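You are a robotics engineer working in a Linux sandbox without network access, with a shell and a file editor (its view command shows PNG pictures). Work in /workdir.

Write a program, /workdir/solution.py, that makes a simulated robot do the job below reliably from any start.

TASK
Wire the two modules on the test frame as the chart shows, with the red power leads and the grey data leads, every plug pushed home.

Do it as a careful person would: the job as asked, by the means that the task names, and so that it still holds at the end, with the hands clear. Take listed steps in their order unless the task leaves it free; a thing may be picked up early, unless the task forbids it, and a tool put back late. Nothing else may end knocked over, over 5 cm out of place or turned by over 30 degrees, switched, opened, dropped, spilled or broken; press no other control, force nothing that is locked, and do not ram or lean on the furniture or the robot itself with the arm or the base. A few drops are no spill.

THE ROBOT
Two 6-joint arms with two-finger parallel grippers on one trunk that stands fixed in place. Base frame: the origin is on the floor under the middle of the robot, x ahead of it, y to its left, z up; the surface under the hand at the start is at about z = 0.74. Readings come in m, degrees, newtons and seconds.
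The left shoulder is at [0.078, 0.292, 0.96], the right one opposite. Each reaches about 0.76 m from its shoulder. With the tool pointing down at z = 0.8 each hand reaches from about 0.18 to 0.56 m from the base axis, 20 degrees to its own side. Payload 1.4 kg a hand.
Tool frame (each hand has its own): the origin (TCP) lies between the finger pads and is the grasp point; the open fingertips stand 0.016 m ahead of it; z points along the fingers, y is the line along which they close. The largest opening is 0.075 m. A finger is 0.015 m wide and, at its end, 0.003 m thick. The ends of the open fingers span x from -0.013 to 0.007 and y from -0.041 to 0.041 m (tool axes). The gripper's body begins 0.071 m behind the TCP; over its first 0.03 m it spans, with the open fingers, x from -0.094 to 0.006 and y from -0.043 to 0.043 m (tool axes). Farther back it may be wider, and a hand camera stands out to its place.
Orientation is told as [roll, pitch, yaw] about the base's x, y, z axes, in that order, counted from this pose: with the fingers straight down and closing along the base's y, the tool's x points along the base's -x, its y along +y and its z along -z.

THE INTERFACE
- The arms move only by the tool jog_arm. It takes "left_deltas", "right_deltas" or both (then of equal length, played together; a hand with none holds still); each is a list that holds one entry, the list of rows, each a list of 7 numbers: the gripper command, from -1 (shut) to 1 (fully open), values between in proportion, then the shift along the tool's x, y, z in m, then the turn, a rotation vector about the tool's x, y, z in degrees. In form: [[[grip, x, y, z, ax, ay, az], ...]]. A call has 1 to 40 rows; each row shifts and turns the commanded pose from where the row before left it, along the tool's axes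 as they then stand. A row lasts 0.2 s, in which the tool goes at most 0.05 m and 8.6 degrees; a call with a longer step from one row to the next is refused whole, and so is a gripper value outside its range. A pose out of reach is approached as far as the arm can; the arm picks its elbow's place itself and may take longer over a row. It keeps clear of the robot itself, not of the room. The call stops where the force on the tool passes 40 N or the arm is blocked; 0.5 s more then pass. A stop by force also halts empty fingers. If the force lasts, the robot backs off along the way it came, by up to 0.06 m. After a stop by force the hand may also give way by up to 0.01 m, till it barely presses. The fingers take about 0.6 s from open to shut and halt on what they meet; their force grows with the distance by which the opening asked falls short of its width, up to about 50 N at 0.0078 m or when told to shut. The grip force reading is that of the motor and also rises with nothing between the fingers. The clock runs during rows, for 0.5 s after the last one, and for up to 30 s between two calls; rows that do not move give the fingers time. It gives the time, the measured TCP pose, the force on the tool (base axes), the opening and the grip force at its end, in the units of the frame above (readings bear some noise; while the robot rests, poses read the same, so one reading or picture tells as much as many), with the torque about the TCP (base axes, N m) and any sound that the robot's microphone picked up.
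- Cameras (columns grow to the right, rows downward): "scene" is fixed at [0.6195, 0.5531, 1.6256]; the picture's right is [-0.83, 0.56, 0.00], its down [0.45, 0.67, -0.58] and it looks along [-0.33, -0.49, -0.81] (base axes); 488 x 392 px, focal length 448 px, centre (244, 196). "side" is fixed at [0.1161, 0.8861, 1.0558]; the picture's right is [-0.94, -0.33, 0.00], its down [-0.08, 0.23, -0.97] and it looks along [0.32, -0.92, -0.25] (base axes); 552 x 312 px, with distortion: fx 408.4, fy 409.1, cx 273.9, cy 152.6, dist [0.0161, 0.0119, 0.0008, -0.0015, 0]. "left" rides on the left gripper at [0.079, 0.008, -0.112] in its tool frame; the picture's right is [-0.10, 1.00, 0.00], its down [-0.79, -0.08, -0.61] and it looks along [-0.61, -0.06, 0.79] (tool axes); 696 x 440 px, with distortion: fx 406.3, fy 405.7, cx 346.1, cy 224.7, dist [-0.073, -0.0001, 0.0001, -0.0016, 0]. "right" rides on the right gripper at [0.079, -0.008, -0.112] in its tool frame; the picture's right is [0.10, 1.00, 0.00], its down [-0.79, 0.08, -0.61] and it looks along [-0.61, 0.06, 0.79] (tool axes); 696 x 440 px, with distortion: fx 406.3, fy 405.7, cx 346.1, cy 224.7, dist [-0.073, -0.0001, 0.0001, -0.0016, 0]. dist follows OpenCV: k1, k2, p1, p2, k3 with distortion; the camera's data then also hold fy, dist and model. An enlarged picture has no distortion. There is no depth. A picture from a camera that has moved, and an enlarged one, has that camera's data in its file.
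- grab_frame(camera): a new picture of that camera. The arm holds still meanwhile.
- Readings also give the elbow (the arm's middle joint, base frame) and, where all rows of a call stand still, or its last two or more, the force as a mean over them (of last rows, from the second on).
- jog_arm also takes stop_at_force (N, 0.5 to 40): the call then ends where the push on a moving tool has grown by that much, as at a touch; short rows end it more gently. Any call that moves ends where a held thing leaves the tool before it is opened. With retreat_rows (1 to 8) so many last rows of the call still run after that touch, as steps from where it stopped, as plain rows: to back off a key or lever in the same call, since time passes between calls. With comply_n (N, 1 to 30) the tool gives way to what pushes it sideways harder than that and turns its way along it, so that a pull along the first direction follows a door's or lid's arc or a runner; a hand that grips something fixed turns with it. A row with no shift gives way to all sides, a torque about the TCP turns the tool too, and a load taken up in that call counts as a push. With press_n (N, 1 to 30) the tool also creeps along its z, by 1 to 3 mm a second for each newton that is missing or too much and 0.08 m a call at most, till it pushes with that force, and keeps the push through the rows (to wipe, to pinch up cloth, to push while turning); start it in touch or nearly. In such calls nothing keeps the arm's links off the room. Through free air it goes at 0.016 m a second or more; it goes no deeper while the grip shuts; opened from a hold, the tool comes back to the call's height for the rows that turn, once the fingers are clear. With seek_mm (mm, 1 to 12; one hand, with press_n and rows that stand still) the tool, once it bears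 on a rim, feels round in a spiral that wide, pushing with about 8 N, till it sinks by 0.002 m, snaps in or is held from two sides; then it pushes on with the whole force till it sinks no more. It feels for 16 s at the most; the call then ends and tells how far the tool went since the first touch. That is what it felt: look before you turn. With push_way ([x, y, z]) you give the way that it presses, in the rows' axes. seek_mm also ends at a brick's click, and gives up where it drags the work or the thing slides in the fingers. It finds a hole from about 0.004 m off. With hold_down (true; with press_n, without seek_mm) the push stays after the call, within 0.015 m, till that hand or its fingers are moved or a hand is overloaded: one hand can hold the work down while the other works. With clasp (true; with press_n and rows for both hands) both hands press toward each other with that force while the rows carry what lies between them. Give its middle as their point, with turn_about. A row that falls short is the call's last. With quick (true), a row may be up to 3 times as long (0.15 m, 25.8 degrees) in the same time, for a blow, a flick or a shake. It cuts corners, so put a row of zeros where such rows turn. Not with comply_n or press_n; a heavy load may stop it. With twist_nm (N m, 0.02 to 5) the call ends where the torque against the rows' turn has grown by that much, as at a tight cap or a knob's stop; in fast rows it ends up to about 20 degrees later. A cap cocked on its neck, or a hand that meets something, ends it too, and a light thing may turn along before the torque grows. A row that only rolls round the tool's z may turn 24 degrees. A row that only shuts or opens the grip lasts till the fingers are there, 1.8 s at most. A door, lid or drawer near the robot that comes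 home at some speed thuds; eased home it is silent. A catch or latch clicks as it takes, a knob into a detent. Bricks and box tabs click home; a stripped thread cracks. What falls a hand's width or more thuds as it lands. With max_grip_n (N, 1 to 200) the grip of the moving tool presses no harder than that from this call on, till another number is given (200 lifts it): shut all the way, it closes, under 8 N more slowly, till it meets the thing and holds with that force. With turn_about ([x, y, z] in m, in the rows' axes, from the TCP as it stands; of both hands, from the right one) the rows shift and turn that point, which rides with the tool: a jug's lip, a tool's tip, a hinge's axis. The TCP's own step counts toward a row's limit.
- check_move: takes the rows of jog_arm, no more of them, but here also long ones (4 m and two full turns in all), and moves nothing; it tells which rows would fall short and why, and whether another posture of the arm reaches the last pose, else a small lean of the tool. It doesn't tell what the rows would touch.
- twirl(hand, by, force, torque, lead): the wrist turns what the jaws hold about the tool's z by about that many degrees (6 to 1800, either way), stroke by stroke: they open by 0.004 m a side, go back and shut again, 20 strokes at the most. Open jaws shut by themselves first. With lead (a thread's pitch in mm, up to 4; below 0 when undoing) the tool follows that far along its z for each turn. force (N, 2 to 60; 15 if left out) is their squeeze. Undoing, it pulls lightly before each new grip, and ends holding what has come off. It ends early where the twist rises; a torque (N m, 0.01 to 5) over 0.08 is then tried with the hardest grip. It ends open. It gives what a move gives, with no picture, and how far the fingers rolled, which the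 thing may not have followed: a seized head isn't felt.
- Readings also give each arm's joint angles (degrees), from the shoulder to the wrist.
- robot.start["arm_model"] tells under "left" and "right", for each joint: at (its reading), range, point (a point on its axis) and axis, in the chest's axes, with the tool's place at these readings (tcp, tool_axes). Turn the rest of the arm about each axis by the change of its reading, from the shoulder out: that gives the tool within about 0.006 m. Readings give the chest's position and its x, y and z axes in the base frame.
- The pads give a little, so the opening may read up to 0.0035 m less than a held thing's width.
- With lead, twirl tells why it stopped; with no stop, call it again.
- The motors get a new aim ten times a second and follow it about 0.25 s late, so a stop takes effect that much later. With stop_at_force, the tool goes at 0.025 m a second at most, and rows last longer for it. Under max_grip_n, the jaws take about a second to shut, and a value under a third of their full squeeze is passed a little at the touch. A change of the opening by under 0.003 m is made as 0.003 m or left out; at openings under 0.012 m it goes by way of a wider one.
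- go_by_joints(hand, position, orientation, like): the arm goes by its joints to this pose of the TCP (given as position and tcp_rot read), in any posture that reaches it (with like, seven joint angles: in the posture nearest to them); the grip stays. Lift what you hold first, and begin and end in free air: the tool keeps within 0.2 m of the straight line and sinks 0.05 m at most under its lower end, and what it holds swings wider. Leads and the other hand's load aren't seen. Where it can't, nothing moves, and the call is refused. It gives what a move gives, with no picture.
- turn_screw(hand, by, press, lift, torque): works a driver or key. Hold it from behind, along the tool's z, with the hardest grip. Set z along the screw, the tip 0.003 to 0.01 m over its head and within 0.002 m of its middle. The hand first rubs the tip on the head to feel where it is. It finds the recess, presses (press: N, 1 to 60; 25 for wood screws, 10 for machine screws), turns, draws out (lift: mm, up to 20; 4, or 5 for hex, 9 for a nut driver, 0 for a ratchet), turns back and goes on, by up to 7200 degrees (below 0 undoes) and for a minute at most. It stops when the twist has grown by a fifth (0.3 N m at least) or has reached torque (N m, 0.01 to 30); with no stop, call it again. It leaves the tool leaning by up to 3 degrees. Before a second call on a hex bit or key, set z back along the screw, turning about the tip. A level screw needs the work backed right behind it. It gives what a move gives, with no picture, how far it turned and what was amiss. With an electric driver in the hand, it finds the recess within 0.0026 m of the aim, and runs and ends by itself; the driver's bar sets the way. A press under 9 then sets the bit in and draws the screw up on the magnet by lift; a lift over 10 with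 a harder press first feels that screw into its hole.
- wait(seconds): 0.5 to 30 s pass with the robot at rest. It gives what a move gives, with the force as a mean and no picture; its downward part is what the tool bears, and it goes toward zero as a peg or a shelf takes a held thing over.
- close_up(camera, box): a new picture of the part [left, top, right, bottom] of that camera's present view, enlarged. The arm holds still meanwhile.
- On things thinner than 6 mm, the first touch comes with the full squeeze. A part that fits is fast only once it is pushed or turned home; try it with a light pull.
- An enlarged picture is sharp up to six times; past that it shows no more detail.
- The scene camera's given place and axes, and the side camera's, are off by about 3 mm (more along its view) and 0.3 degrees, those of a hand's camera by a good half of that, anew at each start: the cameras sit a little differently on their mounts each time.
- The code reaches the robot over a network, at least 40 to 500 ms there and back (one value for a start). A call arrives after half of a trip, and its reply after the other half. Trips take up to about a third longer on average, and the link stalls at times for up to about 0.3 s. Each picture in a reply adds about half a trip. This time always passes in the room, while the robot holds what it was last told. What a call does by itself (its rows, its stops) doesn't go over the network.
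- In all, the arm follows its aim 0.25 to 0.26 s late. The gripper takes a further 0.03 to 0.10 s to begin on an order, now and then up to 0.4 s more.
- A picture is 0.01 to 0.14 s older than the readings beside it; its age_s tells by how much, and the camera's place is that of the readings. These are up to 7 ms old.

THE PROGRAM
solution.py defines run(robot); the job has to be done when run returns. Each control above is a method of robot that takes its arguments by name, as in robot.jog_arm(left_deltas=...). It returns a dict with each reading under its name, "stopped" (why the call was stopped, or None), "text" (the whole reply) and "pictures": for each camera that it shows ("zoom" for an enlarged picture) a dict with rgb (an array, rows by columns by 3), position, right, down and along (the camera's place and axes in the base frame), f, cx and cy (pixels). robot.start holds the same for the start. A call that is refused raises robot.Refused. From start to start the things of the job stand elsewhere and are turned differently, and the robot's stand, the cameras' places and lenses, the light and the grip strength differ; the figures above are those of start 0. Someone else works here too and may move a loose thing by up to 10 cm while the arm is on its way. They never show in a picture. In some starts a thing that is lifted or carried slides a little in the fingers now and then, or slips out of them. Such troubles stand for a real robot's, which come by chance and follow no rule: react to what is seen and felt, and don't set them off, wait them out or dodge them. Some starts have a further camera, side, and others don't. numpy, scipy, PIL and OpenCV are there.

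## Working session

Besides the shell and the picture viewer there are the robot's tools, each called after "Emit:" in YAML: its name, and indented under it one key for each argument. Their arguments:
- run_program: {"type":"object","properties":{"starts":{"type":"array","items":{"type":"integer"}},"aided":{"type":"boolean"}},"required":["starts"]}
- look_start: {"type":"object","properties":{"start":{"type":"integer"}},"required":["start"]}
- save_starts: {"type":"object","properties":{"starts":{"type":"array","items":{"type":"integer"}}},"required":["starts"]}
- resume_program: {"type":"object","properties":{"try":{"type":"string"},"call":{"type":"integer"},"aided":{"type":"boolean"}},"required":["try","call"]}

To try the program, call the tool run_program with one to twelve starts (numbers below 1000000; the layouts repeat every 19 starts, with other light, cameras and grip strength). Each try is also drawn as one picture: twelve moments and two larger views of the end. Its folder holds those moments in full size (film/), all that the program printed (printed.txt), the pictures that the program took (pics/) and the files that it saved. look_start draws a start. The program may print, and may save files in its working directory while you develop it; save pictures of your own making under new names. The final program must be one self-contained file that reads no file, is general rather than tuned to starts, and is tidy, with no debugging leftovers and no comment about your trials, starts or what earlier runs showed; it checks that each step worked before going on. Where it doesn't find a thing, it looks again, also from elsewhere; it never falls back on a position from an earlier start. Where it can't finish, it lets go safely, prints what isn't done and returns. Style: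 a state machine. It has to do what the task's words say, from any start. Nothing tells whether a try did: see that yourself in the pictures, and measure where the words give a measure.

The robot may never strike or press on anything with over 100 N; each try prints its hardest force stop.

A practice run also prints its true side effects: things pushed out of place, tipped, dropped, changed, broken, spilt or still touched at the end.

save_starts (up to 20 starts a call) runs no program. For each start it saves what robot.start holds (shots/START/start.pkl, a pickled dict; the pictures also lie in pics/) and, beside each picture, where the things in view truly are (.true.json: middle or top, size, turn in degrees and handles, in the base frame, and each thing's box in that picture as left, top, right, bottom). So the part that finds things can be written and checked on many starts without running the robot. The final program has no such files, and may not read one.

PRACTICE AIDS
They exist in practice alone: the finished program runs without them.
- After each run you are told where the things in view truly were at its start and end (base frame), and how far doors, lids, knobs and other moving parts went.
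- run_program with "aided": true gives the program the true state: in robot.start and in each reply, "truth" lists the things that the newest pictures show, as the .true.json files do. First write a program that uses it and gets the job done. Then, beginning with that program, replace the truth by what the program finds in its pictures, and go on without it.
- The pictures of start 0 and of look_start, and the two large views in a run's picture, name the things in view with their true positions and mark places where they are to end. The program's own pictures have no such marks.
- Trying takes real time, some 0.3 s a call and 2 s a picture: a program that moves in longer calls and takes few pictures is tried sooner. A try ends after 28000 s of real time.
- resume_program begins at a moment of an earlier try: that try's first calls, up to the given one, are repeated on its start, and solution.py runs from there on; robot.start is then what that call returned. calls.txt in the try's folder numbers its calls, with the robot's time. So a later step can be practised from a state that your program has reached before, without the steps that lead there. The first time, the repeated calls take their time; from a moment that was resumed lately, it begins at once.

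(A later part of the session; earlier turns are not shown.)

```bash
cd /workdir; sed -n 300,600p src/90_job.py; cat w/b w/build.sh w/dev.py w/x1.py w/s
```

```text
            return self.survey
        self.source, self.socket = min(itertools.product(self.used, self.missing),
                                       key=lambda way: gap(*(seat(self.frame, socket, 0) for socket in way))[0])
        return self.grip

    def survey(self):
        """Finds the loose plugs of the lead's kind, and picks the one to take."""
        count = 4 - sum(SOCKETS[socket][0] == self.kind for socket in self.plugged)
        before, self.loose = self.loose, []
        self.loose = plugs = self.find_plugs(count)
        self.surveys += 1
        if self.used:
            pick = loose_end(plugs, before, count)
            if pick is None or self.surveys > 3:
                self.source, self.socket = self.used[0], None
                return self.grip
        elif plugs:
            pick = int(np.argmin([gap(plug, seat(self.frame, self.lead[0], 0))[0]
                                  + sum(gap(plug, other)[0] < 10 * MM for other in self.awkward) for plug in plugs]))
        else:
            raise Setback(f"no loose {self.kind} plug is to be seen")
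        self.plug = plugs.pop(pick)
        self.awkward.append(self.plug)
        self.take_over(self.rig.arms["left" if self.plug[1, 3] > -0.08 * SIDE[OWN_HAND[self.kind]] else "right"])
        return self.inspect

    def inspect(self):
        """Takes a close look at the plug and plans the grasp."""
        arm, terrain, shape = self.arm, self.terrain, SHAPES[self.kind, False]
        place, heading = place_of(self.plug), attitude(self.plug)[0]
        tool = viewpoint(arm, terrain, place, np.clip(wrapped(heading - np.pi), -60 * DEG, 60 * DEG))
        if tool is None:
            raise Setback("no view of the plug")
        arm.grip = 1.0
        self.travel(tool, 0.05)
        view = self.rig.look(arm, cube(place, 32))
        fit = fit_lying(view, shape, place, heading + np.arange(-24, 25, 12) * DEG)
        if fit is not None and fit.support < 0.8:
            fit = max(fit, fit_lying(view, shape, place, ALL_HEADINGS) or fit, key=merit)
        if fit is None or fit.support < 0.6:
            raise Setback("the plug isn't where it was seen")
        self.plug = fit.pose
        self.grasp = plan_grasp(arm, terrain, self.plug, self.kind)
        return self.take if self.grasp else self.slide

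    def slide(self):
        """Slides a hemmed-in plug out into the open under the shut fingertips."""
        rig, arm = self.rig, self.arm
        self.slides += 1
        tether = [place_of(seat(self.frame, socket, 0)) for socket in self.used]
        plan = plan_slide(arm, self.terrain, self.plug, self.kind, tether) if self.slides <= 3 else None
        if plan is None:
            raise Setback("no clear grasp of the plug")
        tool, way = plan
        arm.grip = -1.0
        self.travel(shift(0, 0, 0.012) @ tool, 0.01, 0.02)
        self.check(rig.move(arm, shift(0, 0, 0.004) @ tool, stride=0.004))
        self.check(rig.move(arm, tool, stride=0.004))
        down = (arm.tool[:3, :3].T @ -Z).tolist()
        self.check(rig.jog(arm, [STILL] * 3, press_n=3, push_way=down))
        start = place_of(arm.tool)
        for _ in range(3):
            rest = (start + way - place_of(arm.tool)) * (1, 1, 0)
            if np.linalg.norm(rest) > 6 * MM:
                self.check(rig.move(arm, pose(place=rest) @ arm.tool, stride=0.005, press_n=3, push_way=down))
        self.plug = pose(place=(place_of(arm.tool) - start) * (1, 1, 0)) @ self.plug
        self.check(rig.move(arm, shift(0, 0, 0.02) @ arm.tool, stride=0.005))
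        return self.inspect

    def take(self):
        """Looks again from just above, closes the fingers on the plug and lifts it."""
        rig, arm, grasp = self.rig, self.arm, self.grasp
        arm.grip = float(grasp.opening / 0.0375 - 1)
        self.travel(shift(0, 0, 0.022) @ grasp.tool, 0.005, 0.02)
        view = rig.look(arm, cube(place_of(self.plug), 26))
        tries = [self.plug @ pose(turn(X * angle * DEG)) for angle in (-4, 0, 4)]
        outline = SHAPES[self.kind, False].outline
        fit = fit_plug(view, outline, tries, 6, level_spread(self.plug, 3, 5, 5, 0.5), self.plug)
        if fit is None or fit.support < 0.55:
            raise Setback("the plug isn't where it was seen")
        grasp = plan_grasp(arm, self.terrain, fit.pose, self.kind)
        if grasp is None or grasp.shape is not self.grasp.shape:
            grasp = Grasp(fit.pose, self.kind, self.grasp.quarter, self.grasp.lean, self.grasp.depth)
        self.grasp = grasp
        self.check(rig.move(arm, shift(0, 0, 0.016) @ grasp.tool, shift(0, 0, 0.003) @ grasp.tool, stride=0.006))
        rig.move(arm, grasp.tool, stride=0.003, stop_at_force=10)
        rig.set_opening(arm, 0, max_grip_n=200)
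        self.shape = grasp.shape
        self.check_hold()
        self.held, self.play = inverse(arm.tool) @ grasp.plug, PLAY["taken"]
        self.check(rig.move(arm, shift(0, 0, 0.025) @ arm.tool))
        self.sight_held()
        return self.assign

    def assign(self):
        """Picks the socket for the plug in the hand.

        A lead's first plug goes to a socket on the hand's own side, so that the other one isn't dragged up to
        the test frame. Where the hand doesn't reach the chart's socket, the plug waits in a spare one.
        """
        sockets = self.missing[::-1] if self.used else self.missing
        sockets += [socket for socket in SPARES[self.kind] if socket not in self.plugged]
        if not self.used:
            sockets.sort(key=lambda socket: SOCKETS[socket][1][1] * SIDE[self.arm.hand] < 60)
        for self.socket in sockets:
            self.least_lean, self.yaw = self.best_seat(self.arm, self.socket, self.shape.edgewise)
            if self.least_lean <= 32 * DEG:
                return self.pivot if self.leans_too_far() else self.present
        raise Setback("the hand reaches no socket for its plug")

    def pivot(self):
        """Turns the lightly held plug in the fingers, by its nose against the side of a box."""
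        rig, arm = self.rig, self.arm
        self.pivots += 1
        plan = plan_pivot(arm, self.terrain, self.frame, self.shape, self.held, max(self.least_lean, 16 * DEG) + 2 * DEG)
        if plan is None or self.pivots > 3:
            raise Setback("the plug can't be turned in the hand")
        free, resting, turned = plan
        self.travel(shift(0, 0, 0.04) @ free[0], 0.012, 0.02)
        self.check_hold()
        self.sight_frame()
        self.check(rig.move(arm, shift(0, 0, 0.006) @ free[0], stride=0.006))
        self.loosen(PIVOT_GRIP)
        self.check(rig.move(arm, free[0], stride=0.003))
        arm.command = arm.reading
        for tool in free[1:] + [tool @ shift(3 * MM, 0, -0.5 * MM) for tool in resting + resting[-1:]]:
            self.check(rig.move(arm, tool, stride=0.003, swing=2 * DEG))
        away = 0.003 * self.frame[:3, 0]
        self.check(rig.follow(arm, [arm.command, pose(place=away) @ arm.reading], 0.01, 5 * DEG))
        self.loosen(200)
        self.held, self.play = turned, PLAY["turned"]
        self.check(rig.move(arm, pose(place=away + 0.004 * Z) @ arm.tool, pose(place=away + 0.045 * Z) @ arm.tool))
        return self.present

    def present(self):
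        """Brings the plug over its socket, and checks how it stands in the fingers."""
        self.presented += 1
        if self.presented > 4:
            raise Setback("the plug doesn't go in")
        self.check_hold()
        tool = seat(self.frame, self.socket, self.yaw) @ inverse(self.held)
        back = unit(tool[:3, 0] * (1, 1, 0))
        hovers = [pose(place=(back * away + Z * up) * MM) @ tool for away, up in ((10, 40), (22, 20), (0, 26))]
        self.travel(hovers[0], 0.012, 0.02)
        self.sight_frame()
        self.sight_held(*hovers[1:])
        return self.pivot if self.leans_too_far() else self.feel

    def feel(self):
        """Sets the nose on the rim beside the hole, which tells how far from the camera it is."""
        self.home, self.snaps = seat(self.frame, self.socket, self.yaw) @ NOSE_TIP, self.rig.heard.count("snap")
        self.nose_to((6 * MM, 0), 5 * MM)
        if abs(self.push(TOUCH, 0) - RIM) < 5 * MM:
            self.settle_on_rim()
            return self.insert
        self.play = PLAY["slipped"]
        self.check(self.rig.move(self.arm, shift(0, 0, 0.012) @ self.arm.tool, stride=0.004))
        return self.present

    def insert(self):
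        """Sets the nose into the hole by sight and pushes the plug home."""
        rims = []
        for _ in range(5):
            self.hover(likeliest_hole(rims))
            for force, sunk in ((TRIAL_PUSH, 0.6 * MM), (FIRM_PUSH, 1.2 * MM), (HARD_PUSH, 2 * MM), (HARD_PUSH, 0)):
                height = self.push(force)
                if self.snapped:
                    return self.release
                if height > RIM - sunk:
                    break
            if abs(height - RIM) > 2 * MM:
                break
            if height > RIM + 0.4 * MM:
                self.settle_on_rim()
            rims.append(self.miss[3:])
        self.check(self.rig.move(self.arm, shift(0, 0, 0.012) @ self.arm.tool, stride=0.003))
        return self.present

    def release(self):
        """Lets go of the seated plug and draws back from it, going aside where its cable holds the hand."""
        rig, arm = self.rig, self.arm
        self.plugged[self.socket], self.held, self.surveys = self.lead, None, 0
        rig.set_opening(arm, self.shape.width + 16 * MM)
        back = unit(arm.tool[:3, 0] * (1, 1, 0))
        low = pose(place=0.035 * (back + Z)) @ arm.tool
        self.check(rig.move(arm, pose(place=0.01 * (back + Z)) @ arm.tool, low))
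        away = np.sign(sum(SOCKETS[self.socket][1][1] - SOCKETS[socket][1][1] for socket in self.used) or 1) * Y
        for aside in (0 * Y, 0.09 * away, 0.09 * back, -0.09 * away):
            if aside.any():
                rig.move(arm, shift(0, 0, 0.02) @ low, pose(place=aside + 0.02 * Z) @ low, stop_at_force=25)
            if not rig.move(arm, pose(place=aside + 0.02 * back + 0.11 * Z) @ low, stride=0.005, stop_at_force=20):
                break
        return self.choose

    def grip(self):
        """Closes the fingers on the plug in the source socket, with the hand that best reaches where it has to go."""
        rig, sockets = self.rig, {self.source, self.socket or self.source}
        leans = {hand: max(self.best_seat(arm, socket, False)[0] for socket in sockets) for hand, arm in rig.arms.items()}
        arm = rig.arms[min(leans, key=lambda hand: leans[hand] - SOCKETS[self.source][1][1] * MM * SIDE[hand] / 4)]
        self.take_over(arm)
        self.least_lean, self.shape, self.yaw = leans[arm.hand], SHAPES[self.kind, False], 0
        home = seat(self.frame, self.source, 0)
        tool = home @ inverse(upright_grip(max(self.least_lean + 3 * DEG, 20 * DEG)))
        arm.grip = float((self.shape.width + 16 * MM) / 0.0375 - 1)
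        self.travel(shift(-0.03, 0, 0.012) @ tool, 0.06)
        self.sight_frame()
        self.check(rig.move(arm, shift(0, 0, 0.002) @ tool, stride=0.006))
        self.check(rig.move(arm, tool))
        rig.set_opening(arm, 0, max_grip_n=200)
        if arm.opening < 8 * MM:
            del self.plugged[self.source]
        self.check_hold()
        self.in_socket = inverse(arm.tool) @ home
        return self.press_again if self.socket == self.source else self.unplug

    def press_again(self):
        """Pushes home a plug that has been pulled at."""
        self.pressed_again.append(self.socket)
        self.rig.press(self.arm, place_of(self.in_socket @ NOSE_TIP), 0, FIRM_PUSH)
        return self.release

    def unplug(self):
        """Pulls the gripped plug out of its socket."""
        rig, arm = self.rig, self.arm
        start, pops = arm.tool, rig.heard.count("pop")
        rig.move(arm, shift(0, 0, 0.03) @ start, stride=0.003)
        self.check_hold()
        if gap(start, arm.tool)[0] < 15 * MM and rig.heard.count("pop") == pops:
            raise Setback("the plug doesn't come out")
        self.pops += rig.heard.count("pop") > pops
        self.held, self.play = self.in_socket, PLAY["unplugged"]
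        del self.plugged[self.source]
        return self.present if self.socket else self.lay_out

    def lay_out(self):
        """Lifts the held plug till its lead hangs free, and lays the other end down on the open table."""
        rig, arm, axes = self.rig, self.arm, tool_axes(0, -30, 0)
        spot = open_spot(self.frame, SIDE[arm.hand], self.loose)
        self.check(rig.move(arm, shift(0, 0, 0.06) @ arm.tool))
        self.check(rig.sweep(arm, pose(axes, (min(arm.tool[0, 3], 0.4), arm.tool[1, 3], TABLE_Z + 0.42)),
                             pose(axes, spot + (-0.05, 0, 0.42)), stride=0.015))
        rig.robot.wait(seconds=3)
        self.check(rig.sweep(arm, pose(axes, spot + (-0.05, 0, 0.26)), pose(axes, spot + (0.1, 0, 0.12)), stride=0.01))
        return self.assign

    def verify(self):
        """Looks whether every plug that was pushed in is still home."""
        for socket in sorted(self.plugged, key=lambda socket: SOCKETS[socket][1][1] * SIDE[self.arm.hand] < 0):
            x, y, _ = np.array(SOCKETS[socket][1]) * MM
            self.take_over(self.rig.arms["left" if y > 0 else "right"])
            self.arm.grip = -1.0
            for aside in (0.05, -0.05):
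                self.travel(self.frame @ pose(tool_axes(0, -10, 0), (x - 0.09, y + aside * np.sign(y), 0.2)), 0.1, 0.04)
                height = self.sight_seated(socket)
                if height is not None and height < 1.3 * MM:
                    break
            else:
                if self.pressed_again.count(socket) < (1 if height is None else 2):
                    self.lead, self.source, self.socket = self.plugged[socket], socket, socket
                    return self.grip
        self.pops, self.verified = self.rig.heard.count("pop"), not self.open_leads
        return self.choose

    def recover(self):
        """Gets the hand clear after a setback."""
        rig, arm = self.rig, self.arm
        self.loosen(200)
        if self.held is not None and arm.opening > 8 * MM:
            rig.move(arm, shift(0, 0, 0.03) @ arm.tool)
            return self.lay_down
        self.held = None
        if arm.opening > 3 * MM:
            rig.set_opening(arm, arm.opening + 12 * MM)
        rig.move(arm, shift(0, 0, max(0.0, min(0.05, 0.95 - arm.tool[2, 3]))) @ arm.tool)
        return self.choose

    def lay_down(self):
        """Lays the plug in the hand on a free part of the table, its nose toward the robot."""
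        rig, arm = self.rig, self.arm
        tool = free_place(arm, self.terrain, self.frame, self.shape, self.held, self.used, self.loose)
        self.travel(shift(0, 0, 0.01) @ tool, 0.03)
        rig.move(arm, tool, stride=0.003, stop_at_force=8)
        self.held = None
        rig.set_opening(arm, arm.opening + 16 * MM)
        self.check(rig.move(arm, shift(-0.02, 0, 0.05) @ arm.tool))
        return self.choose

    def finish(self):
        """Takes the hand away from the work."""
        if self.frame is not None:
            self.travel(resting_pose(self.arm, self.frame[1, 3]), 0.12, 0.04)


def run(robot):
    Job(robot).run()

#!/bin/bash
# b [run call] : builds the development version, resumed from a saved state if given (run = '043')
cd /workdir; w/build.sh w/spy.py w/dev.py $EXTRA
if [ -n "$1" ]; then echo "RESUME=('$1',$2)" >> solution.py; fi
#!/bin/bash
# build.sh [experiment.py] : concatenates the sources (plus an experiment) into solution.py
cd /workdir; cat src/[0-9]*.py > w/lib.py; cat w/lib.py $@ > solution.py; python3 -m pyflakes solution.py 2>/dev/null; python3 -c "import ast;ast.parse(open('/workdir/solution.py').read())"

# ---- development wrappers
import time as _t, sys as _sys, traceback as _tb
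_LOG=open('log.txt','w');_SUM=open('sum.txt','w');_J=[None]
def _n(): return _J[0].rig.robot.n
def log(*a): print('[%d]'%_n(),*a,file=_LOG,flush=True)
def note(s): print(s,end=' ',file=_SUM,flush=True)
def _wrap(name,after):
    f=globals()[name]
    def g(*a,**k):
        t=_t.process_time();r=f(*a,**k);after(r,_t.process_time()-t,*a,**k);return r
    globals()[name]=g
def _fr(p): return apply(inverse(_J[0].frame),p)*1e3
def _near(p):
    T=[t for t in _J[0].rig.robot.truth if 'plug' in t['name']]
    if not T: return ''
    t=min(T,key=lambda t:np.linalg.norm(np.array(t['centre'])-p));d=(np.array(t['centre'])-p)*1e3
    return 'true %s%s yaw %.0f tilt %.0f'%(t['name'][0],d,wrapped((t['yaw']-90)*DEG)/DEG,t.get('tilt',0)) if np.linalg.norm(d)<40 else 'FALSE'
def _a_frame(f,t,v,F,d):
    if f is None: log('  frame none');dots(v,name='%03d'%_n());return
    log('  frame',sv(step_between(F,f.pose)),'%.2f %d %.1fs'%(f.support,f.amount,t));dots(v,f,name='%03d'%_n(),text='frame %.2f'%f.support)
def _a_plug(f,t,v,shape,C,*a,**k):
    if f is None: log('  plug none');dots(v,name='%03d'%_n());return
    log('  plug',_fr(f.pose[:3,3]),np.array(attitude(f.pose))/DEG,'%.2f %d %.1fs'%(f.support,f.amount,t),_near(f.pose[:3,3]));dots(v,f,name='%03d'%_n(),text='plug %.2f'%f.support)
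def _a_held(f,t,v,shape,tool,*a):
    if f is not None:
        H=inverse(tool)@f.pose;log('  held lean %.1f'%(lean_of(H)/DEG),H[:3,3]*1e3,'open %.1f'%(_J[0].arm.opening*1e3))
        dots(v,f,name='%03d'%_n(),text='held %.2f lean %.0f'%(f.support,lean_of(H)/DEG))
def _a_grasp(g,t,*a): len(a)>4 or log('  grasp',g and (g.quarter,g.lean,g.depth,round(g.roll/DEG)),'%.1fs'%t)
def _a_spots(r,t,v,*a):
    log('  spots',_fr(r)[:,:2].round().astype(int).tolist() if len(r) else [],'%.1fs'%t)
_wrap('fit_frame',_a_frame);_wrap('fit_plug',_a_plug);_wrap('fit_held',_a_held);_wrap('plan_grasp',_a_grasp);_wrap('plug_spots',_a_spots)
_wrap('plan_slide',lambda r,t,*a:log('  slide',r and (r[1]*1e3,Rotation.from_matrix(r[0][:3,:3]@np.diag([-1,1,-1.])).as_euler('xyz',degrees=True)),'%.1fs'%t))
_wrap('fit_fingers',lambda f,t,v,arm:(log('  fingers',sv(step_between(arm.camera@inverse(arm.given_mount),f.pose)),'%.2f'%f.support),dots(v,f,name='%03d'%_n())))
def _method(cls,name,before=None,after=None):
    f=getattr(cls,name)
    def g(s,*a,**k):
        if before: before(s,*a,**k)
        try: r=f(s,*a,**k)
        except (Setback,s.rig.robot.Refused if cls is Job else Setback) as e:
            if name in STATES and e is not s.__dict__.get('_e'): s._e=e;log('SETBACK',e);note('!!%d:%s!!'%(_n(),str(e)[:70]));s._fails=getattr(s,'_fails',0)+1;_snapshot(s)
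            raise
        if after: after(s,r,*a,**k)
        return r
    g.__name__=name;setattr(cls,name,g)
STATES=[n for n in list(Job.__dict__)[list(Job.__dict__).index('locate'):] if not n.startswith('_')]
SKIP=3
def _enter(name):
    def f(s):
        log(name,s.arm and s.arm.hand,getattr(s,'socket',''))
        if name in('survey','grip','verify'): note('\n%d %s'%(_n(),name[0].upper()))
        elif name in('pivot','present','lay_down','finish','slide','lay_out','press_again'): note('%s%d'%({'pivot':'pv','present':'pr'}.get(name,name),_n()))
        elif name=='release': note('OK:%s'%s.socket)
        if name not in('locate','assign','take','release'):
            d={k:v for k,v in s.__dict__.items() if k not in('rig','locate','_e')};_pk.dump((name,_plain(d),_plain(s.rig.arms)),open('state%d.pkl'%_n(),'wb'))
    return f
def _plain(o):
    if isinstance(o,Arm): return('Arm',o.hand,o.__dict__)
    if isinstance(o,Shape): return('Shape',o.kind,o.edgewise)
    if isinstance(o,Grasp): return None
    if isinstance(o,dict): return{k:_plain(v) for k,v in o.items()}
    return o
for _k in STATES: _method(Job,_k,_enter(_k))
def _true_height(s,socket):
    h=seat(s.frame,socket,0)[:3,3];T=[t for t in s.rig.robot.truth if 'plug' in t['name']]
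    if not T: return ''
    t=min(T,key=lambda t:np.linalg.norm(np.array(t['centre'])-h));return '%.0f'%(t['centre'][2]*1e3-SOCKETS[socket][1][2]-753)
_method(Job,'sight_socket',after=lambda s,r:log('  miss',sv(s.miss),s.arm.force,'true h',_true_height(s,s.socket)))
_method(Job,'push',before=lambda s,f,*a:f==TRIAL_PUSH and note('(%.1f,%.1f)'%tuple(s.miss[3:5]*1e3)),after=lambda s,r,f,*a:note('%s%.1f|%s'%({3:'f',12:'t%.1f,%.1f,'%tuple(s.miss[3:5]*1e3),30:'F',38:'H'}[f],r*1e3,_true_height(s,s.socket))))
_method(Job,'sight_seated',after=lambda s,r,k:(note('%s=%s|%s'%(k,None if r is None else '%.1f'%(r*1e3),_true_height(s,k))),log('  seated',k,r)))
_wrap('fit_seated',lambda f,t,v,k,h:(log('  seated fit',sv(step_between(h,f.pose)),'%.2f'%f.support),dots(v,f,name='%03d'%_n(),text='seated %.2f'%f.support)))
_method(Job,'sight_held',after=lambda s,r,*a:note('H%.0f(%.0f,%.0f)'%(lean_of(s.held)/DEG,s.held[0,3]*1e3,s.held[2,3]*1e3)))
_method(Job,'inspect',after=lambda s,r:note('%s(%.0f,%.0f,h%.0f,t%.0f,r%.0f)q%dl%d'%(s.kind[0],*_fr(s.plug[:3,3])[:2],wrapped(attitude(s.plug)[0]-np.pi)/DEG,attitude(s.plug)[1]/DEG,attitude(s.plug)[2]/DEG,*((s.grasp.quarter,s.grasp.lean) if s.grasp else (9,99)))))
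_method(Job,'survey',after=lambda s,r:(log('  pick',_fr(s.plug[:3,3]),'others',[_fr(p[:3,3])[:2].round().tolist() for p in s.loose]),_snapshot(s) if SNAP else 0))
def _a_jog(s,r,arm,steps,**k):
    h=s.robot.last.get('heard')
    if r or h or np.abs(arm.force).max()>10: log('  jog',k or '',arm.force,'%.1f'%(arm.opening*1e3),h or '',(r or '')[:150])
    if h: note('*' if h=='snap' else '<%s>'%h)
    if r and k.get('stop_at_force',0)>15: note('<held %d>'%_n())
_method(Rig,'jog',after=_a_jog)
SNAP=True
def _snapshot(s,r=None):
    if s.frame is None: return
    v=View(s.rig.robot.start['pictures']['scene']);v=View(s.rig.picture('scene',v.box_round(apply(s.frame,box_corners(-120,200,-330,330,0,60)))));dots(v,name='%03ds'%_n())
RESUME=None
def run(robot):
    try:
        if RESUME is None: j=_J[0]=Job(Spy(robot));j.run()
        else:
            import os;k=os.getcwd().split('_start')[1].split('/')[0];name,n=RESUME;n=n[int(k)] if isinstance(n,dict) else n
            folder='/workdir/runs/%s_start%s/'%(name,k)
            name,d,arms=_pk.load(open(folder+'state%d.pkl'%n,'rb'));j=_J[0]=Job.__new__(Job);r=j.rig=Rig.__new__(Rig);r.robot=Spy(robot);r.robot.n=n;r.heard='';r.arms={}
            r.robot.start=_pk.load(open(folder+'spy.pkl','rb'))
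            for p in r.robot.start['pictures'].values(): p['rgb']=cv2.imdecode(p['rgb'],1)
            r.robot.f=open('spy.pkl','wb');_pk.dump(_small(r.robot.start),r.robot.f)
            for h in HANDS: a=r.arms[h]=Arm.__new__(Arm);a.__dict__=arms[h][2]
            for k,v in d.items(): setattr(j,k,r.arms[v[1]] if isinstance(v,tuple) and v[:1]==('Arm',) else SHAPES[v[1:]] if isinstance(v,tuple) and v[:1]==('Shape',) else v)
            j._fails=0;j.pops=j.snaps=0;j.locate=getattr(j,globals().get('BEGIN') or name);j.run()
    except SystemError as e: note('LIMIT');_J[0].rig.robot.made=-9
    except Exception: log(_tb.format_exc());note('CRASH');print(_tb.format_exc()[-600:])
    note('END%d'%_n());_J[0].rig.robot.made=-9;_snapshot(_J[0])
WIRING[:]=[WIRING[1],WIRING[3]]
LIMIT=480
#!/bin/bash
cd /workdir; for d in runs/$1_start*; do echo "== ${d#runs/} $(cat $d/sum.txt)"; done
```

```bash
cd /workdir; w/s 048; cat w/spy.py; cat runs/048_start3/log.txt | cut -c1-200 | head -150
```

```text
== 048_start1 
32 S p(12,210,h28,t-3,r-0)q0l30 H64(3,18) pv49 pr65 H19(-6,21) f8.2|8 (0.1,-0.3) t-0.9,-0.4,3.7|4 * F-0.2|0 OK:A 
95 S p(-86,247,h-16,t1,r90)q3l15 H63(1,20) pv115 pr130 H11(-6,17) f8.7|8 (-0.9,-0.4) t0.3,0.3,5.8|5 * F-0.1|0 OK:green 5 V 
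162 G <pop> pr168 H18(-3,12) f8.2|8 (0.3,-0.4) t-1.2,0.4,1.6|2 * F-0.1|0 OK:C 
192 S d(-110,-108,h-5,t7,r2)q0l20 H76(6,14) pv223 pr241 H19(-5,18) f7.5|8 (-0.3,-0.1) t-0.7,0.1,3.8|4 * F0.2|0 OK:Y 
269 S d(-77,-159,h0,t4,r-0)q9l99 slide288 d(-85,-203,h7,t2,r-0)q0l10 H80(9,13) pv304 pr323 H25(-4,18) f8.6|9 (0.2,-0.1) t-2.1,0.8,5.6|7 * F-1.3|0 OK:green IN 
347 V green 5 V=0.6|0 Y=1.3|0 green IN=0.6|0 C=0.6|0 finish356 END357 
== 048_start16 
32 S p(-117,119,h21,t-3,r0)q0l5 H86(9,13) pv54 pr73 H21(-4,21) f8.7|8 (-0.5,0.5) t-0.7,0.3,4.5|5 * F-0.3|0 OK:A 
97 S p(-69,172,h2,t-2,r13)q9l99 slide114 p(-80,195,h1,t-2,r17)q0l25 H76(9,15) pv130 pr148 H25(0,21) f8.4|9 (-0.3,0.2) t0.1,0.4,7.0|8 F7.0|8 (1.3,0.2) t0.1,-1.2,7.2|8 (1.6,0.8) t0.6,-0.4,7.1|8 F7.1|8 (-0.4,1.0) t-3.3,0.1,6.7|7 * F-0.5|0 OK:C 
227 G <pop> pr234 H21(-4,11) f8.0|8 (0.4,-0.1) t-1.0,0.3,6.5|7 * F-0.2|0 OK:green 5 V 
260 G <pop> pr266 H19(-3,11) f7.6|8 (0.4,0.3) t-0.9,0.4,4.0|4 * F-0.1|0 OK:C 
294 S d(-99,-200,h-5,t3,r0)q0l20 H71(8,15) pv325 pr343 H23(-5,17) f8.4|8 (0.8,-0.5) t0.3,-0.4,7.7|8 (-0.1,-0.2) t-1.1,0.1,4.5|5 * F0.1|0 OK:Y 
384 S d(-33,-221,h17,t12,r-179)q2l30 H65(6,16) pv399 pr415 H28(-6,18) f7.4|8 (-0.6,-0.1) t-0.9,0.0,2.9|3 * F0.2|0 OK:green IN 
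443 V green 5 V=0.4|0 Y=0.3|0 green IN=0.0|0 C=0.8|0 finish452 END453 
== 048_start17 
32 S p(38,226,h-26,t-2,r0)q0l10 H80(8,14) pv52 pr71 H13(-3,21) f7.7|8 (-0.1,-1.4) t-0.1,-1.5,7.8|8 (-0.3,0.4) t-0.7,0.3,4.8|5 * F-0.1|0 OK:A 
112 S p(37,259,h-71,t23,r-0)q0l30 H55(3,18) pv130 pr145 H17(-4,21) f8.4|8 (0.5,-0.4) t0.8,-0.0,7.7|8 (-0.8,0.2) t-1.0,0.2,4.3|5 * F-0.3|0 OK:green 5 V 
184 G <pop> pr190 H19(-2,12) f8.4|8 (-0.1,0.3) t-0.7,0.0,6.4|7 * F-0.1|0 OK:C 
214 S d(0,-229,h18,t2,r0)q0l15 H74(7,15) pv236 pr253 H19(-5,18) f7.3|8 (0.1,0.0) t-0.9,0.2,6.3|6 * F-0.1|0 OK:Y 
279 S d(6,-262,h44,t7,r1)q0l25 H70(6,15) pv299 pr316 H23(-6,18) f8.5|9 (-0.3,-0.4) t-1.1,0.0,5.8|7 * F-0.6|0 OK:green IN 
342 V green 5 V=0.5|0 Y=0.4|0 green IN=-0.1|0 C=0.5|0 finish351 END352 
== 048_start18 
35 S p(-99,127,h7,t-3,r0)q0l-5 H95(11,10) pv56 pr76 H26(-3,23) f8.4|8 (-0.7,0.4) t-0.8,0.2,4.0|4 * F-0.6|0 OK:A 
102 S p(-68,172,h1,t-3,r2)q9l99 slide110 !!115:stopped in row 6 (left hand): the force on the tool passed its limit a!! 
118 S p(-68,177,h2,t-3,r8)q9l99 slide126 p(-80,200,h-1,t-3,r7)q0l15 H82(8,15) pv142 pr160 H23(-4,23) f7.9|8 (0.5,-0.5) t-0.5,0.1,6.4|7 * F-0.3|0 OK:C 
184 G <pop> pr191 H27(1,13) f8.7|8 (0.1,0.0) t0.7,-0.4,7.4|8 (0.6,0.3) t-1.6,0.2,4.3|5 * F-0.4|0 OK:green 5 V 
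232 G <pop> pr239 H18(-3,12) f8.7|8 (-0.3,0.2) t-1.4,0.3,6.2|7 * F-0.4|0 OK:C 
269 S d(-96,-168,h2,t1,r-0)q0l5 H80(9,14) pv290 pr309 H19(-4,19) f7.3|8 (0.3,-0.0) t-1.0,0.2,6.4|7 * F-0.2|0 OK:Y 
333 S d(-30,-198,h19,t8,r0)q0l15 H102(13,11) pv348 pr369 H16(-1,18) f8.3|8 (0.3,0.5) t0.5,0.4,7.5|8 (0.5,-0.4) t-0.4,-0.1,1.6|2 * F-0.2|0 OK:green IN 
400 V green 5 V=0.4|0 Y=0.6|0 green IN=0.9|0 C=0.7|0 finish409 END410 
== 048_start3 
32 S p(-142,195,h6,t-1,r-0)q0l15 !!88:the plug isn't where it was seen!! 
92 S !!144:the hand doesn't get to its place!! 
148 S !!200:the plug isn't where it was seen!! 
204 S p(-141,194,h6,t-0,r-0)q0l15 !!259:the plug isn't where it was seen!! 
263 S !!315:the hand doesn't get to its place!! 
319 S !!372:the plug isn't where it was seen!! 
376 S p(-141,195,h6,t-1,r-0)q0l10 !!431:the plug isn't where it was seen!! 
435 S LIMIT END481 
== 048_start7 
32 S p(-83,221,h13,t2,r-0)q0l35 H55(3,18) pv54 pr69 H17(-4,20) f8.6|8 (0.4,0.5) t0.4,1.1,7.6|8 (-0.1,-0.1) * t0.4,0.0,0.8|1 OK:A 
99 S p(-35,231,h-21,t6,r13)q0l30 H67(7,17) pv114 pr130 H13(-1,20) f9.2|8 (0.5,0.1) t0.7,0.5,7.6|8 (-0.2,-0.4) t0.6,0.2,4.9|5 * F-1.0|0 OK:C 
163 G <pop> pr170 H18(-3,11) f7.9|8 (0.4,0.4) t0.3,-0.1,7.6|8 (-1.3,0.1) t-2.3,0.1,4.4|5 * F0.1|0 OK:green 5 V 
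203 G <pop> pr210 H17(-3,12) f8.1|8 (0.6,0.1) t-0.6,-0.2,6.3|6 * F-0.2|0 OK:C 
240 S d(-45,-215,h6,t2,r0)q0l15 H78(7,15) pv262 pr280 H19(-6,17) f7.2|8 (0.7,-0.1) t-0.2,-0.2,3.6|4 * F-0.2|0 OK:Y 
312 S d(-41,-250,h25,t5,r1)q0l35 H59(6,16) pv332 pr347 H24(-4,18) f8.2|8 (-0.8,0.2) t-1.3,0.3,2.0|2 * F-0.1|0 OK:green IN 
377 V green 5 V=0.8|0 Y=0.7|0 green IN=0.8|0 C=0.3|0 finish386 END387 
== 048_start8 
32 S p(-121,175,h13,t1,r-1)q0l10 !!49:the plug isn't where it was seen!! 
53 S !!67:the plug isn't where it was seen!! 
71 S p(-41,338,h33,t-3,r-0)q0l20 H69(7,17) pv92 pr108 H19(-3,21) f8.2|8 (-0.5,0.4) t-1.7,-0.1,7.4|8 (1.0,0.4) t-0.2,-0.3,7.5|8 (-0.2,0.8) t-0.7,0.6,7.3|8 (0.6,0.1) t1.3,0.3,7.7|8 (1.2,0.1) t0.8,-0.1,7.7|8 pr165 H25(-3,20) f8.4|8 (-0.1,0.4) t-0.3,0.1,2.2|3 * F-0.3|0 OK:A 
188 S p(-0,290,h-48,t6,r0)q0l30 H64(5,18) pv208 pr224 H18(-4,21) f8.3|8 (0.7,-0.3) t0.7,0.0,7.7|8 (-2.1,-2.0) t-1.3,-0.3,6.4|7 * F-0.3|0 OK:green 5 V 
265 G <pop> pr271 H18(-3,11) f8.2|8 (-0.5,0.2) t-1.2,0.5,1.9|2 * F-0.2|0 OK:C 
299 S d(-120,-186,h-16,t9,r1)q0l35 H62(4,17) pv319 pr335 H16(-5,18) f7.7|8 (0.5,-0.5) t-0.8,0.3,4.5|5 * F-0.0|0 OK:Y 
361 S d(-29,-205,h12,t21,r-2)q0l40 H61(6,17) pv376 pr391 H30(-5,19) f8.2|8 (1.0,-0.1) t0.5,0.1,5.5|6 * F-0.3|0 OK:green IN 
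423 V green 5 V=0.3|0 Y=0.3|0 green IN=-0.3|0 C=0.7|0 finish432 END433 
== 048_start9 
32 S p(-120,111,h-21,t-1,r-1)q0l5 !!48:the plug isn't where it was seen!! 
52 S !!65:the plug isn't where it was seen!! 
69 S p(-67,306,h22,t-3,r-0)q0l30 H56(4,18) pv89 pr104 H22(-4,22) f8.2|8 (-0.4,-0.4) t-0.1,0.6,3.7|4 * F-0.1|0 OK:A 
134 S p(-15,278,h-40,t9,r0)q0l35 H55(4,17) pv153 pr167 H26(-3,22) f8.3|8 (-0.5,-0.4) t-0.6,-0.2,6.4|7 * F-0.6|0 OK:green 5 V 
199 G <pop> pr205 H19(-2,12) f8.4|8 (0.1,0.4) t-0.9,0.4,4.5|5 * F-0.2|0 OK:C 
233 S d(-77,-193,h25,t2,r0)q0l5 H85(10,12) pv250 pr269 H14(-2,18) f8.0|8 (-0.3,0.1) t-1.0,0.3,4.2|5 * F-0.4|0 OK:Y 
295 S d(-44,-220,h31,t1,r1)q0l-5 H97(12,10) pv310 pr331 H19(-3,18) f7.8|8 (0.4,-0.2) t-0.7,0.1,5.7|6 * F-0.2|0 OK:green IN 
355 V green 5 V=0.1|0 Y=0.7|0 green IN=0.2|0 C=0.4|0 finish364 END365 

import pickle as _pk
np.set_printoptions(precision=1,suppress=True,linewidth=200)
cv2.setNumThreads(1)
LIMIT=1300
def _small(rep):
    if not isinstance(rep,dict) or not rep.get('pictures'): return rep
    return {**rep,'pictures':{k:{**p,'rgb':cv2.imencode('.jpg',np.asarray(p['rgb'],np.uint8),[1,96,cv2.IMWRITE_JPEG_SAMPLING_FACTOR,cv2.IMWRITE_JPEG_SAMPLING_FACTOR_444])[1]} for k,p in rep['pictures'].items()}}
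class Spy:
    def __init__(s,robot):
        s.r=robot;s.start=robot.start;s.Refused=robot.Refused;s.f=open('spy.pkl','wb');_pk.dump(_small(s.start),s.f);s.n=0;s.last={};s.truth=[]
    def __getattr__(s,name):
        def call(**k):
            s.n+=1;s.made=s.__dict__.get('made',0)+1
            if s.made>LIMIT: raise SystemError('call limit')
            try: rep=getattr(s.r,name)(**k)
            except s.Refused as e:
                _pk.dump((name,k,str(e)),s.f);s.f.flush();raise
            if rep.get('pictures'): s.truth=rep.get('truth') or []
            _pk.dump((name,k,_small(rep)),s.f);s.f.flush();s.last=rep;return rep
        return call
_N=[0]
def dots(v,*fs,name=None,gain=None,text=''):
    gain=gain or min(3,150/max(20,np.percentile(v.rgb,70)))
    im=np.clip(v.rgb[:,:,::-1]*gain*(1-.25*v.blocked[...,None]),0,255).astype(np.uint8).copy()
    for f in fs:
      if f is not None and f.amount:
        for p,a in zip(v.project(apply(f.pose,f.points[:,:3])),f.agrees): cv2.circle(im,tuple(map(int,np.clip((p-.5)*8,-9e4,9e4))),9,(0,255,0) if a else (0,0,255),-1,cv2.LINE_AA,3)
    cv2.putText(im,f'{name} {text}',(5,im.shape[0]-10),0,.6,(0,255,255),2)
    if name: cv2.imwrite(f'v{name}.jpg',im)
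    return im
def sv(step): return step*np.r_[[1/DEG]*3,[1e3]*3]
[0] locate None 
[4]   frame [ -0.   -0.   -0.   -2.7 -11.4  -0.2] 0.97 278 0.4s
[4] calibrate right 
[6]   fingers [ 0.  -0.   0.  -0.2 -1.6 -1.6] 0.91
[8]   frame [ 0.6  1.5 -2.6 -4.4  0.8  1.5] 0.96 247 1.1s
[10]   frame [-0.   0.6 -0.2 -5.1 -1.   0.5] 0.98 92 0.3s
[12]   frame [ 0.5  0.1  0.2 -3.1  1.5 -2. ] 0.95 217 0.4s
[14]   frame [-0.1 -0.1 -0.  -1.1 -0.4 -0.8] 0.94 153 0.2s
[16]   frame [ 0.   0.1 -0.  -0.6  0.4 -0.1] 0.98 136 0.2s
[18]   frame [-0.1  0.1 -0.  -0.7 -0.4 -0.3] 0.98 187 0.3s
[20]   fingers [-0.  -0.   0.   0.7  1.5 -5.1] 0.94
[22]   frame [ 3.5 -0.1  0.6 -5.3 19.8 10.9] 0.96 242 1.1s
[24]   frame [-0.   0.4  0.3 -6.3 -1.4 -0.2] 0.98 108 0.2s
[26]   frame [-0.5  0.  -0.1 -5.1 -1.3 -2.5] 0.96 189 0.4s
[28]   frame [ 0.   0.3 -0.3 -1.3 -0.7 -1.9] 0.95 165 0.3s
[30]   frame [ 0.  -0.   0.1  0.6 -0.5  0.5] 0.99 149 0.2s
[32]   frame [ 0.2  0.1  0.1 -1.6  1.  -0.6] 0.98 188 0.3s
[32] choose right 
[32] survey right 
[35]   frame [ 0.3 -0.3  0.   1.4  1.6 -0.4] 0.98 216 0.3s
[35]   spots [[29, 202], [-40, 322]] 0.4s
[36]   plug [ 29.1 214.2  11.3] [-2.2  4.2 88.4] 0.35 39 0.9s FALSE
[36]   plug [ 29.3 214.2  11. ] [-2.4  4.6 88.4] 0.34 37 0.2s FALSE
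[37]   plug [-38.  309.3  19.8] [-10.1  10.6 -25.2] 0.28 34 0.8s FALSE
[37]   plug [-35.5 309.6  12. ] [-10.3  10.2 -26.4] 0.30 37 0.1s FALSE
[39]   frame [-0.   0.1  0.  -1.1 -0.1 -0.2] 0.96 201 0.3s
[39]   spots [[-110, 312], [-106, 352], [-100, 186], [-142, 195], [-100, 220], [-142, 151]] 0.3s
[40]   plug [-108.5  310.8    7.4] [172.5   0.3  -0.5] 0.95 103 0.8s true p[ 0.4 -2.6 -1.4] yaw 173 tilt 90
[40]   plug [-108.4  310.9    7.1] [172.6   0.1  -0.2] 0.94 101 0.1s true p[ 0.3 -2.7 -1.1] yaw 173 tilt 90
[41]   plug [-104.5  351.9    8. ] [167.9   0.5  -1.9] 0.98 106 0.6s true p[ 0.4 -1.7 -2. ] yaw 168 tilt 90
[41]   plug [-104.5  352.     7.8] [168.    0.4  -1.9] 0.98 106 0.1s true p[ 0.4 -1.8 -1.8] yaw 168 tilt 90
[42]   plug [-106.2  197.3    7.6] [22.7  5.7 91.2] 0.33 35 0.9s true p[-36.8  -4.1  -1.6] yaw -174 tilt 90
[42]   plug [-106.8  197.3   10.5] [23.  11.  93.3] 0.31 35 0.2s true p[-36.2  -4.1  -4.5] yaw -174 tilt 90
[43]   plug [-143.8  195.5    8.2] [-173.7   -0.6   -0.3] 0.80 84 1.1s true p[ 0.8 -2.3 -2.2] yaw -174 tilt 90
[43]   plug [-143.8  195.5    7.9] [-173.7   -0.7   -0.4] 0.80 84 0.2s true p[ 0.7 -2.3 -1.9] yaw -174 tilt 90
[44]   plug [-92.1 209.4   8.9] [-15.8  17.4  79.9] 0.31 34 0.9s FALSE
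[44]   plug [-92.4 209.7  13.5] [-17.5  23.1  77.4] 0.28 33 0.2s FALSE
[46]   frame [ 0.1 -0.1 -0.1  0.2  0.2 -0.5] 0.98 132 0.2s
[46]   spots [[13, 315], [31, 202]] 0.3s
[47]   plug [ 59.  296.   21.3] [-6.3 26.3 91.8] 0.37 24 0.8s FALSE
[47]   plug [ 61.1 295.4  14.9] [-6.4 25.8 91.8] 0.39 25 0.2s FALSE
[48]   plug [ 40.1 212.    9.9] [-20.8   4.7  87.4] 0.34 38 1.0s FALSE
[48]   plug [ 39.7 213.4  10.6] [-20.1   2.8  88.4] 0.29 32 0.2s FALSE
[50]   frame [ 0.2 -0.   0.1  0.5  1.2 -0.8] 0.97 169 0.2s
[50]   spots [[-106, 352], [-109, 310], [-98, 189], [115, 471], [-20, 322], [-100, 225]] 0.4s
[51]   plug [-84.3 191.3  10.5] [-154.    29.8   54.1] 0.32 38 0.9s FALSE
[51]   plug [-88.2 193.6  15.8] [-154.8   28.2   48.1] 0.31 37 0.1s FALSE
[52]   plug [124.1 483.1  13.2] [108.6  -3.   42.7] 0.17 16 0.9s FALSE
[52]   plug [125.2 484.6  12.1] [108.2  -4.5  42.5] 0.11 10 0.1s FALSE
[53]   plug [-10.2 307.2  12.2] [172.2  -4.   96.2] 0.30 30 0.8s FALSE
[53]   plug [ -8.  306.3  11.5] [171.   -2.2  95. ] 0.35 37 0.1s FALSE
[56]   frame [-0.3 -0.3  0.   1.2 -1.7 -0.5] 0.98 226 0.3s
[56]   spots [[160, 190], [-69, -44], [215, 231], [-72, -216], [70, -405], [-80, -140]] 0.3s
[57]   plug [154.1 185.2   5. ] [91.1 -0.8 51.4] 0.60 50 0.7s FALSE
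[57]   plug [149.2 176.3  11.3] [89.1  1.5 51.6] 0.57 48 0.1s FALSE
[58]   plug [-63.  -50.4   4. ] [-90.1  -0.8 101.1] 0.29 30 0.8s FALSE
[58]   plug [-64.3 -54.8  10.8] [-90.1  -0.8 101.1] 0.29 30 0.1s FALSE
[59]   plug [207.1 232.4   1.3] [70.6  0.4 90.4] 0.01 1 0.6s FALSE
[59]   plug [199.2 220.4   9.7] [70.4  0.4 90.4] 0.01 1 0.1s FALSE
[60]   plug [ -61.1 -218.3    8.6] [58.5 -0.4 87.5] 0.08 9 0.7s FALSE
[60]   plug [ -61.4 -218.5   10. ] [58.3 -0.4 87.4] 0.08 9 0.1s FALSE
[61]   plug [  74.4 -408.1    7.4] [-106.2    4.   140.9] 0.35 38 0.9s true d[-24.2 -23.6  -1.4] yaw -169 tilt 90
[61]   plug [  72.2 -406.5   11.6] [-106.5    4.9  141.4] 0.33 38 0.1s true d[-22.  -25.3  -5.6] yaw -169 tilt 90
[63]   frame [ 0.   0.1 -0.1 -0.2 -0.5  0.1] 0.96 204 0.3s
[63]   spots [[215, 297], [67, 207], [-95, 115], [-71, -39], [-99, -224], [69, -404]] 0.3s
[64]   plug [222.4 290.2   4.6] [78.7  9.3 83.2] 0.04 4 0.9s FALSE
[64]   plug [214.3 279.3  12.3] [79.7 10.4 82.5] 0.03 3 0.2s FALSE
[65]   plug [ 58.5 208.1  -2.8] [-91.9  -2.   90.2] 0.36 32 0.7s FALSE
[65]   plug [ 50.2 194.   10.8] [-90.5   0.7  93.4] 0.33 28 0.1s FALSE
[66]   plug [-98.4 115.6   6.5] [-107.     3.3   96. ] 0.19 16 0.9s FALSE
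[66]   plug [-98.2 111.3  11. ] [-106.1    2.9   94.5] 0.14 12 0.1s FALSE
[67]   plug [-67.3 -22.1  16.2] [94.5  4.9 71. ] 0.25 27 1.0s FALSE
[67]   plug [-66.1 -19.3  12.6] [94.4  6.4 73. ] 0.24 26 0.1s FALSE
[68]   plug [-101.1 -218.6   11.6] [89.7 -1.1 91.3] 0.16 17 0.9s FALSE
[68]   plug [-100.9 -218.2    9.6] [91.5 -5.3 90.7] 0.10 11 0.2s FALSE
[70]   frame [-0.1 -0.2  0.2  0.3 -0.3  0.1] 0.98 137 0.2s
[70]   spots [[72, -407], [42, -260], [16, -363], [88, -447], [72, -210]] 0.3s
[71]   plug [  83.4 -419.     7.3] [-159.8    5.6  135. ] 0.32 34 1.0s true d[-33.2 -12.8  -1.3] yaw -169 tilt 90
[71]   plug [  82.3 -417.7   10.7] [-161.6    6.9  135. ] 0.34 36 0.2s true d[-32.1 -14.1  -4.7] yaw -169 tilt 90
[72]   plug [  45.  -266.1    1.5] [-21.3  -3.4  90.7] 0.32 34 0.7s true d[-28.8 -13.7   4.5] yaw -179 tilt 90
[72]   plug [  42.3 -267.3   10.6] [-21.5  -6.   91.8] 0.28 32 0.1s true d[-26.1 -12.5  -4.6] yaw -179 tilt 90
[73]   plug [  26.5 -372.9   10. ] [-167.4    0.6  100.1] 0.20 21 1.0s true d[ 14.7 -17.9  -4. ] yaw -169 tilt 90
[73]   plug [  29.1 -372.9   11.5] [-163.4   -0.9  101.2] 0.21 23 0.2s true d[ 12.1 -17.9  -5.5] yaw -169 tilt 90
[74]   plug [  83.2 -437.6   -6.7] [23.9 -6.9 58.6] 0.28 31 0.8s true d[-33.    5.9  12.7] yaw -169 tilt 90
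[74]   plug [  77.  -431.2   12.4] [22.8 -7.5 59. ] 0.28 32 0.1s true d[-26.8  -0.5  -6.4] yaw -169 tilt 90
[75]   plug [  68.3 -226.    -1.3] [ -5.1 -17.1 103.7] 0.47 54 0.9s FALSE
[75]   plug [  66.9 -230.3   14.7] [ -4.1 -16.1 104.6] 0.34 39 0.1s FALSE
[77]   frame [-0.1 -0.   0.1 -0.8 -0.1 -0.4] 0.97 156 0.3s
[77]   spots [[-71, -32], [-99, -225], [88, -447], [48, -260], [0, -312], [-20, -321]] 0.3s
[78]   plug [-66.8 -32.4   8.3] [89.9  0.5 72.6] 0.37 31 0.9s FALSE
[78]   plug [-67.7 -35.2  11.2] [90.   0.5 72.7] 0.39 32 0.2s FALSE
[79]   plug [ -97.8 -218.3   11.6] [-89.5   6.7   4.9] 0.16 17 0.9s FALSE
[79]   plug [ -97.2 -216.2    8.4] [-86.9  15.7   3. ] 0.13 14 0.1s FALSE
[80]   plug [  81.7 -439.5    4.6] [79.2 -0.4 45.8] 0.27 29 0.9s true d[-31.5   7.7   1.4] yaw -169 tilt 90
[80]   plug [  76.  -438.7   10.8] [81.8  3.  50.5] 0.29 32 0.2s true d[-25.8   6.9  -4.8] yaw -169 tilt 90
[81]   plug [  40.6 -256.1    1.4] [-79.2   1.6   5.1] 0.33 34 1.0s true d[-25.4  18.4   4.6] yaw -179 tilt 90
[81]   plug [  36.3 -259.     8.7] [-80.7  -0.4   6.8] 0.22 23 0.2s true d[-20.2 -20.8  -2.7] yaw -179 tilt 90
[82]   plug [  10.5 -303.9   13.2] [-85.4  -2.  -12. ] 0.37 27 0.9s true d[ 5.6 24.1 -7.2] yaw -179 tilt 90
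[82]   plug [  12.9 -302.8    8.4] [-85.3  -2.1 -12.3] 0.34 26 0.2s true d[ 3.2 23.1 -2.4] yaw -179 tilt 90
[83]   pick [-143.8  195.5    7.9] others [[-108.0, 311.0], [-104.0, 352.0]]
[84] inspect left 
[86]   plug [-141.5  194.9    7.1] [-173.7   -0.8   -0.4] 0.88 91 0.7s true p[-1.5 -1.7 -1.1] yaw -174 tilt 90
[86]   plug [-141.5  194.9    7. ] [-173.7   -0.9   -0.5] 0.88 91 0.1s true p[-1.5 -1.7 -1. ] yaw -174 tilt 90
[86]   grasp (0, 15, 4.5, 0) 0.0s
[86] take left 
[88]   plug [-141.5  194.9    7. ] [-173.7   -0.9   -0.5] 0.00 0 0.3s true p[-1.5 -1.7 -1. ] yaw -174 tilt 90
[88] SETBACK the plug isn't where it was seen
[89] recover left 
[92] choose left 
[92] survey left 
[94]   frame [ 0.  -0.1 -0.1 -0.   0.1 -0. ] 0.98 209 0.3s
[94]   spots [[-37, 321], [28, 202]] 0.4s
[95]   plug [-50.9 309.4   6.4] [169.   -3.2  95.4] 0.31 30 0.8s FALSE
[95]   plug [-51.  308.8  11.3] [167.3  10.7  95.1] 0.32 35 0.1s FALSE
[96]   plug [ 26.7 214.   13. ] [-1.3  3.5 88.9] 0.29 32 1.0s FALSE
[96]   plug [ 27.8 213.6  10.9] [-1.4  3.3 88.5] 0.30 33 0.2s FALSE
[98]   frame [-0.   0.1  0.1 -0.7  0.1 -0.1] 0.96 201 0.2s
[98]   spots [[-110, 312], [-106, 352], [-100, 186], [-142, 196], [-100, 220], [22, 472]] 0.3s
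[99]   plug [-108.5  311.     7.1] [172.7  -0.1   0. ] 0.93 102 0.9s true p[ 0.4 -2.9 -1.1] yaw 173 tilt 90
[99]   plug [-108.5  311.1    7. ] [172.7  -0.2   0.1] 0.93 101 0.1s true p[ 0.4 -2.9 -1. ] yaw 173 tilt 90
[100]   plug [-104.7  352.     8.2] [167.9   0.6  -1.8] 0.98 105 0.9s true p[ 0.5 -1.8 -2.2] yaw 168 tilt 90
[100]   plug [-104.6  352.1    7.9] [168.    0.4  -1.7] 0.98 105 0.2s true p[ 0.5 -2.  -1.9] yaw 168 tilt 90
[101]   plug [-107.3  197.3    6.5] [23.5  8.8 91.7] 0.30 34 0.8s true p[-35.7  -4.1  -0.5] yaw -174 tilt 90
[101]   plug [-107.4  197.5   10.9] [23.1 11.8 92.9] 0.29 33 0.1s true p[-35.7  -4.3  -4.9] yaw -174 tilt 90
[102]   plug [-143.9  195.7    8.2] [-173.7   -0.7   -0.3] 0.79 83 1.0s true p[ 0.8 -2.5 -2.2] yaw -174 tilt 90
[102]   plug [-143.8  195.7    7.9] [-173.7   -0.8   -0.4] 0.79 83 0.2s true p[ 0.8 -2.5 -1.9] yaw -174 tilt 90
[103]   plug [-103.6  204.6    7.6] [ 7.2  2.9 86.7] 0.40 45 0.8s FALSE
[103]   plug [-104.7  204.5   10.6] [ 7.3  0.3 85.1] 0.24 24 0.1s FALSE
[105]   frame [-0.  -0.  -0.1 -0.3 -0.3  0.1] 0.98 126 0.2s
[105]   spots [[28, 202], [10, 315]] 0.3s
[106]   plug [ 31.2 211.7   4. ] [-0.9 -6.4 86.6] 0.32 35 0.8s FALSE
[106]   plug [ 31.6 213.9  11.8] [-2.9 -1.9 85.6] 0.38 39 0.1s FALSE
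[107]   plug [  6.5 326.1   7.2] [ 14.7 -10.4  89.6] 0.38 30 0.7s FALSE
[107]   plug [  4.5 326.3  11.4] [13.8 -3.  93.1] 0.41 31 0.1s FALSE
[109]   frame [ 0.1  0.   0.1  0.1  1.  -0.6] 0.97 163 0.2s
[109]   spots [[-106, 352], [-109, 310], [-100, 189], [116, 471], [-100, 225], [-10, 322]] 0.3s
[110]   plug [-97.4 190.1  12.4] [ 23.3 -24.2 135.2] 0.36 38 0.8s FALSE
[110]   plug [-98.  191.5  15. ] [ 24.2 -25.5 136.3] 0.34 36 0.1s FALSE
[111]   plug [123.7 484.3  12.9] [108.4  -1.4  43.4] 0.13 14 0.8s FALSE
[111]   plug [124.9 485.   11.6] [108.9  -1.5  43.3] 0.10 11 0.1s FALSE
[112]   plug [-93.  211.3   9.5] [11.9 -0.6 51. ] 0.35 39 0.8s FALSE
[112]   plug [-95.  212.3  12.1] [ 9.9  2.6 51.1] 0.36 40 0.1s FALSE
[115]   frame [-0.  -0.1  0.1  0.5 -0.1  0.2] 0.98 222 0.3s
[115]   spots [[164, 190], [-69, -42], [215, 226], [-72, -216], [72, -405], [42, -260]] 0.2s
[116]   plug [155.9 180.6   1.2] [95.9 -6.5 51.6] 0.59 56 0.7s FALSE
[116]   plug [147.1 166.2  12.5] [95.4 -5.8 52.3] 0.57 54 0.1s FALSE
[117]   plug [-65.4 -35.4  12.4] [-89.7   1.1 101.2] 0.29 30 0.8s FALSE
[117]   plug [-65.1 -34.4  10.9] [-89.7   1.1 101.2] 0.29 30 0.1s FALSE
[118]   plug [205.6 229.1   1.7] [60.8  0.5 90.4] 0.01 1 0.7s FALSE
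[118]   plug [198.1 217.7   9.8] [60.8  0.5 90.4] 0.00 0 0.1s FALSE
```

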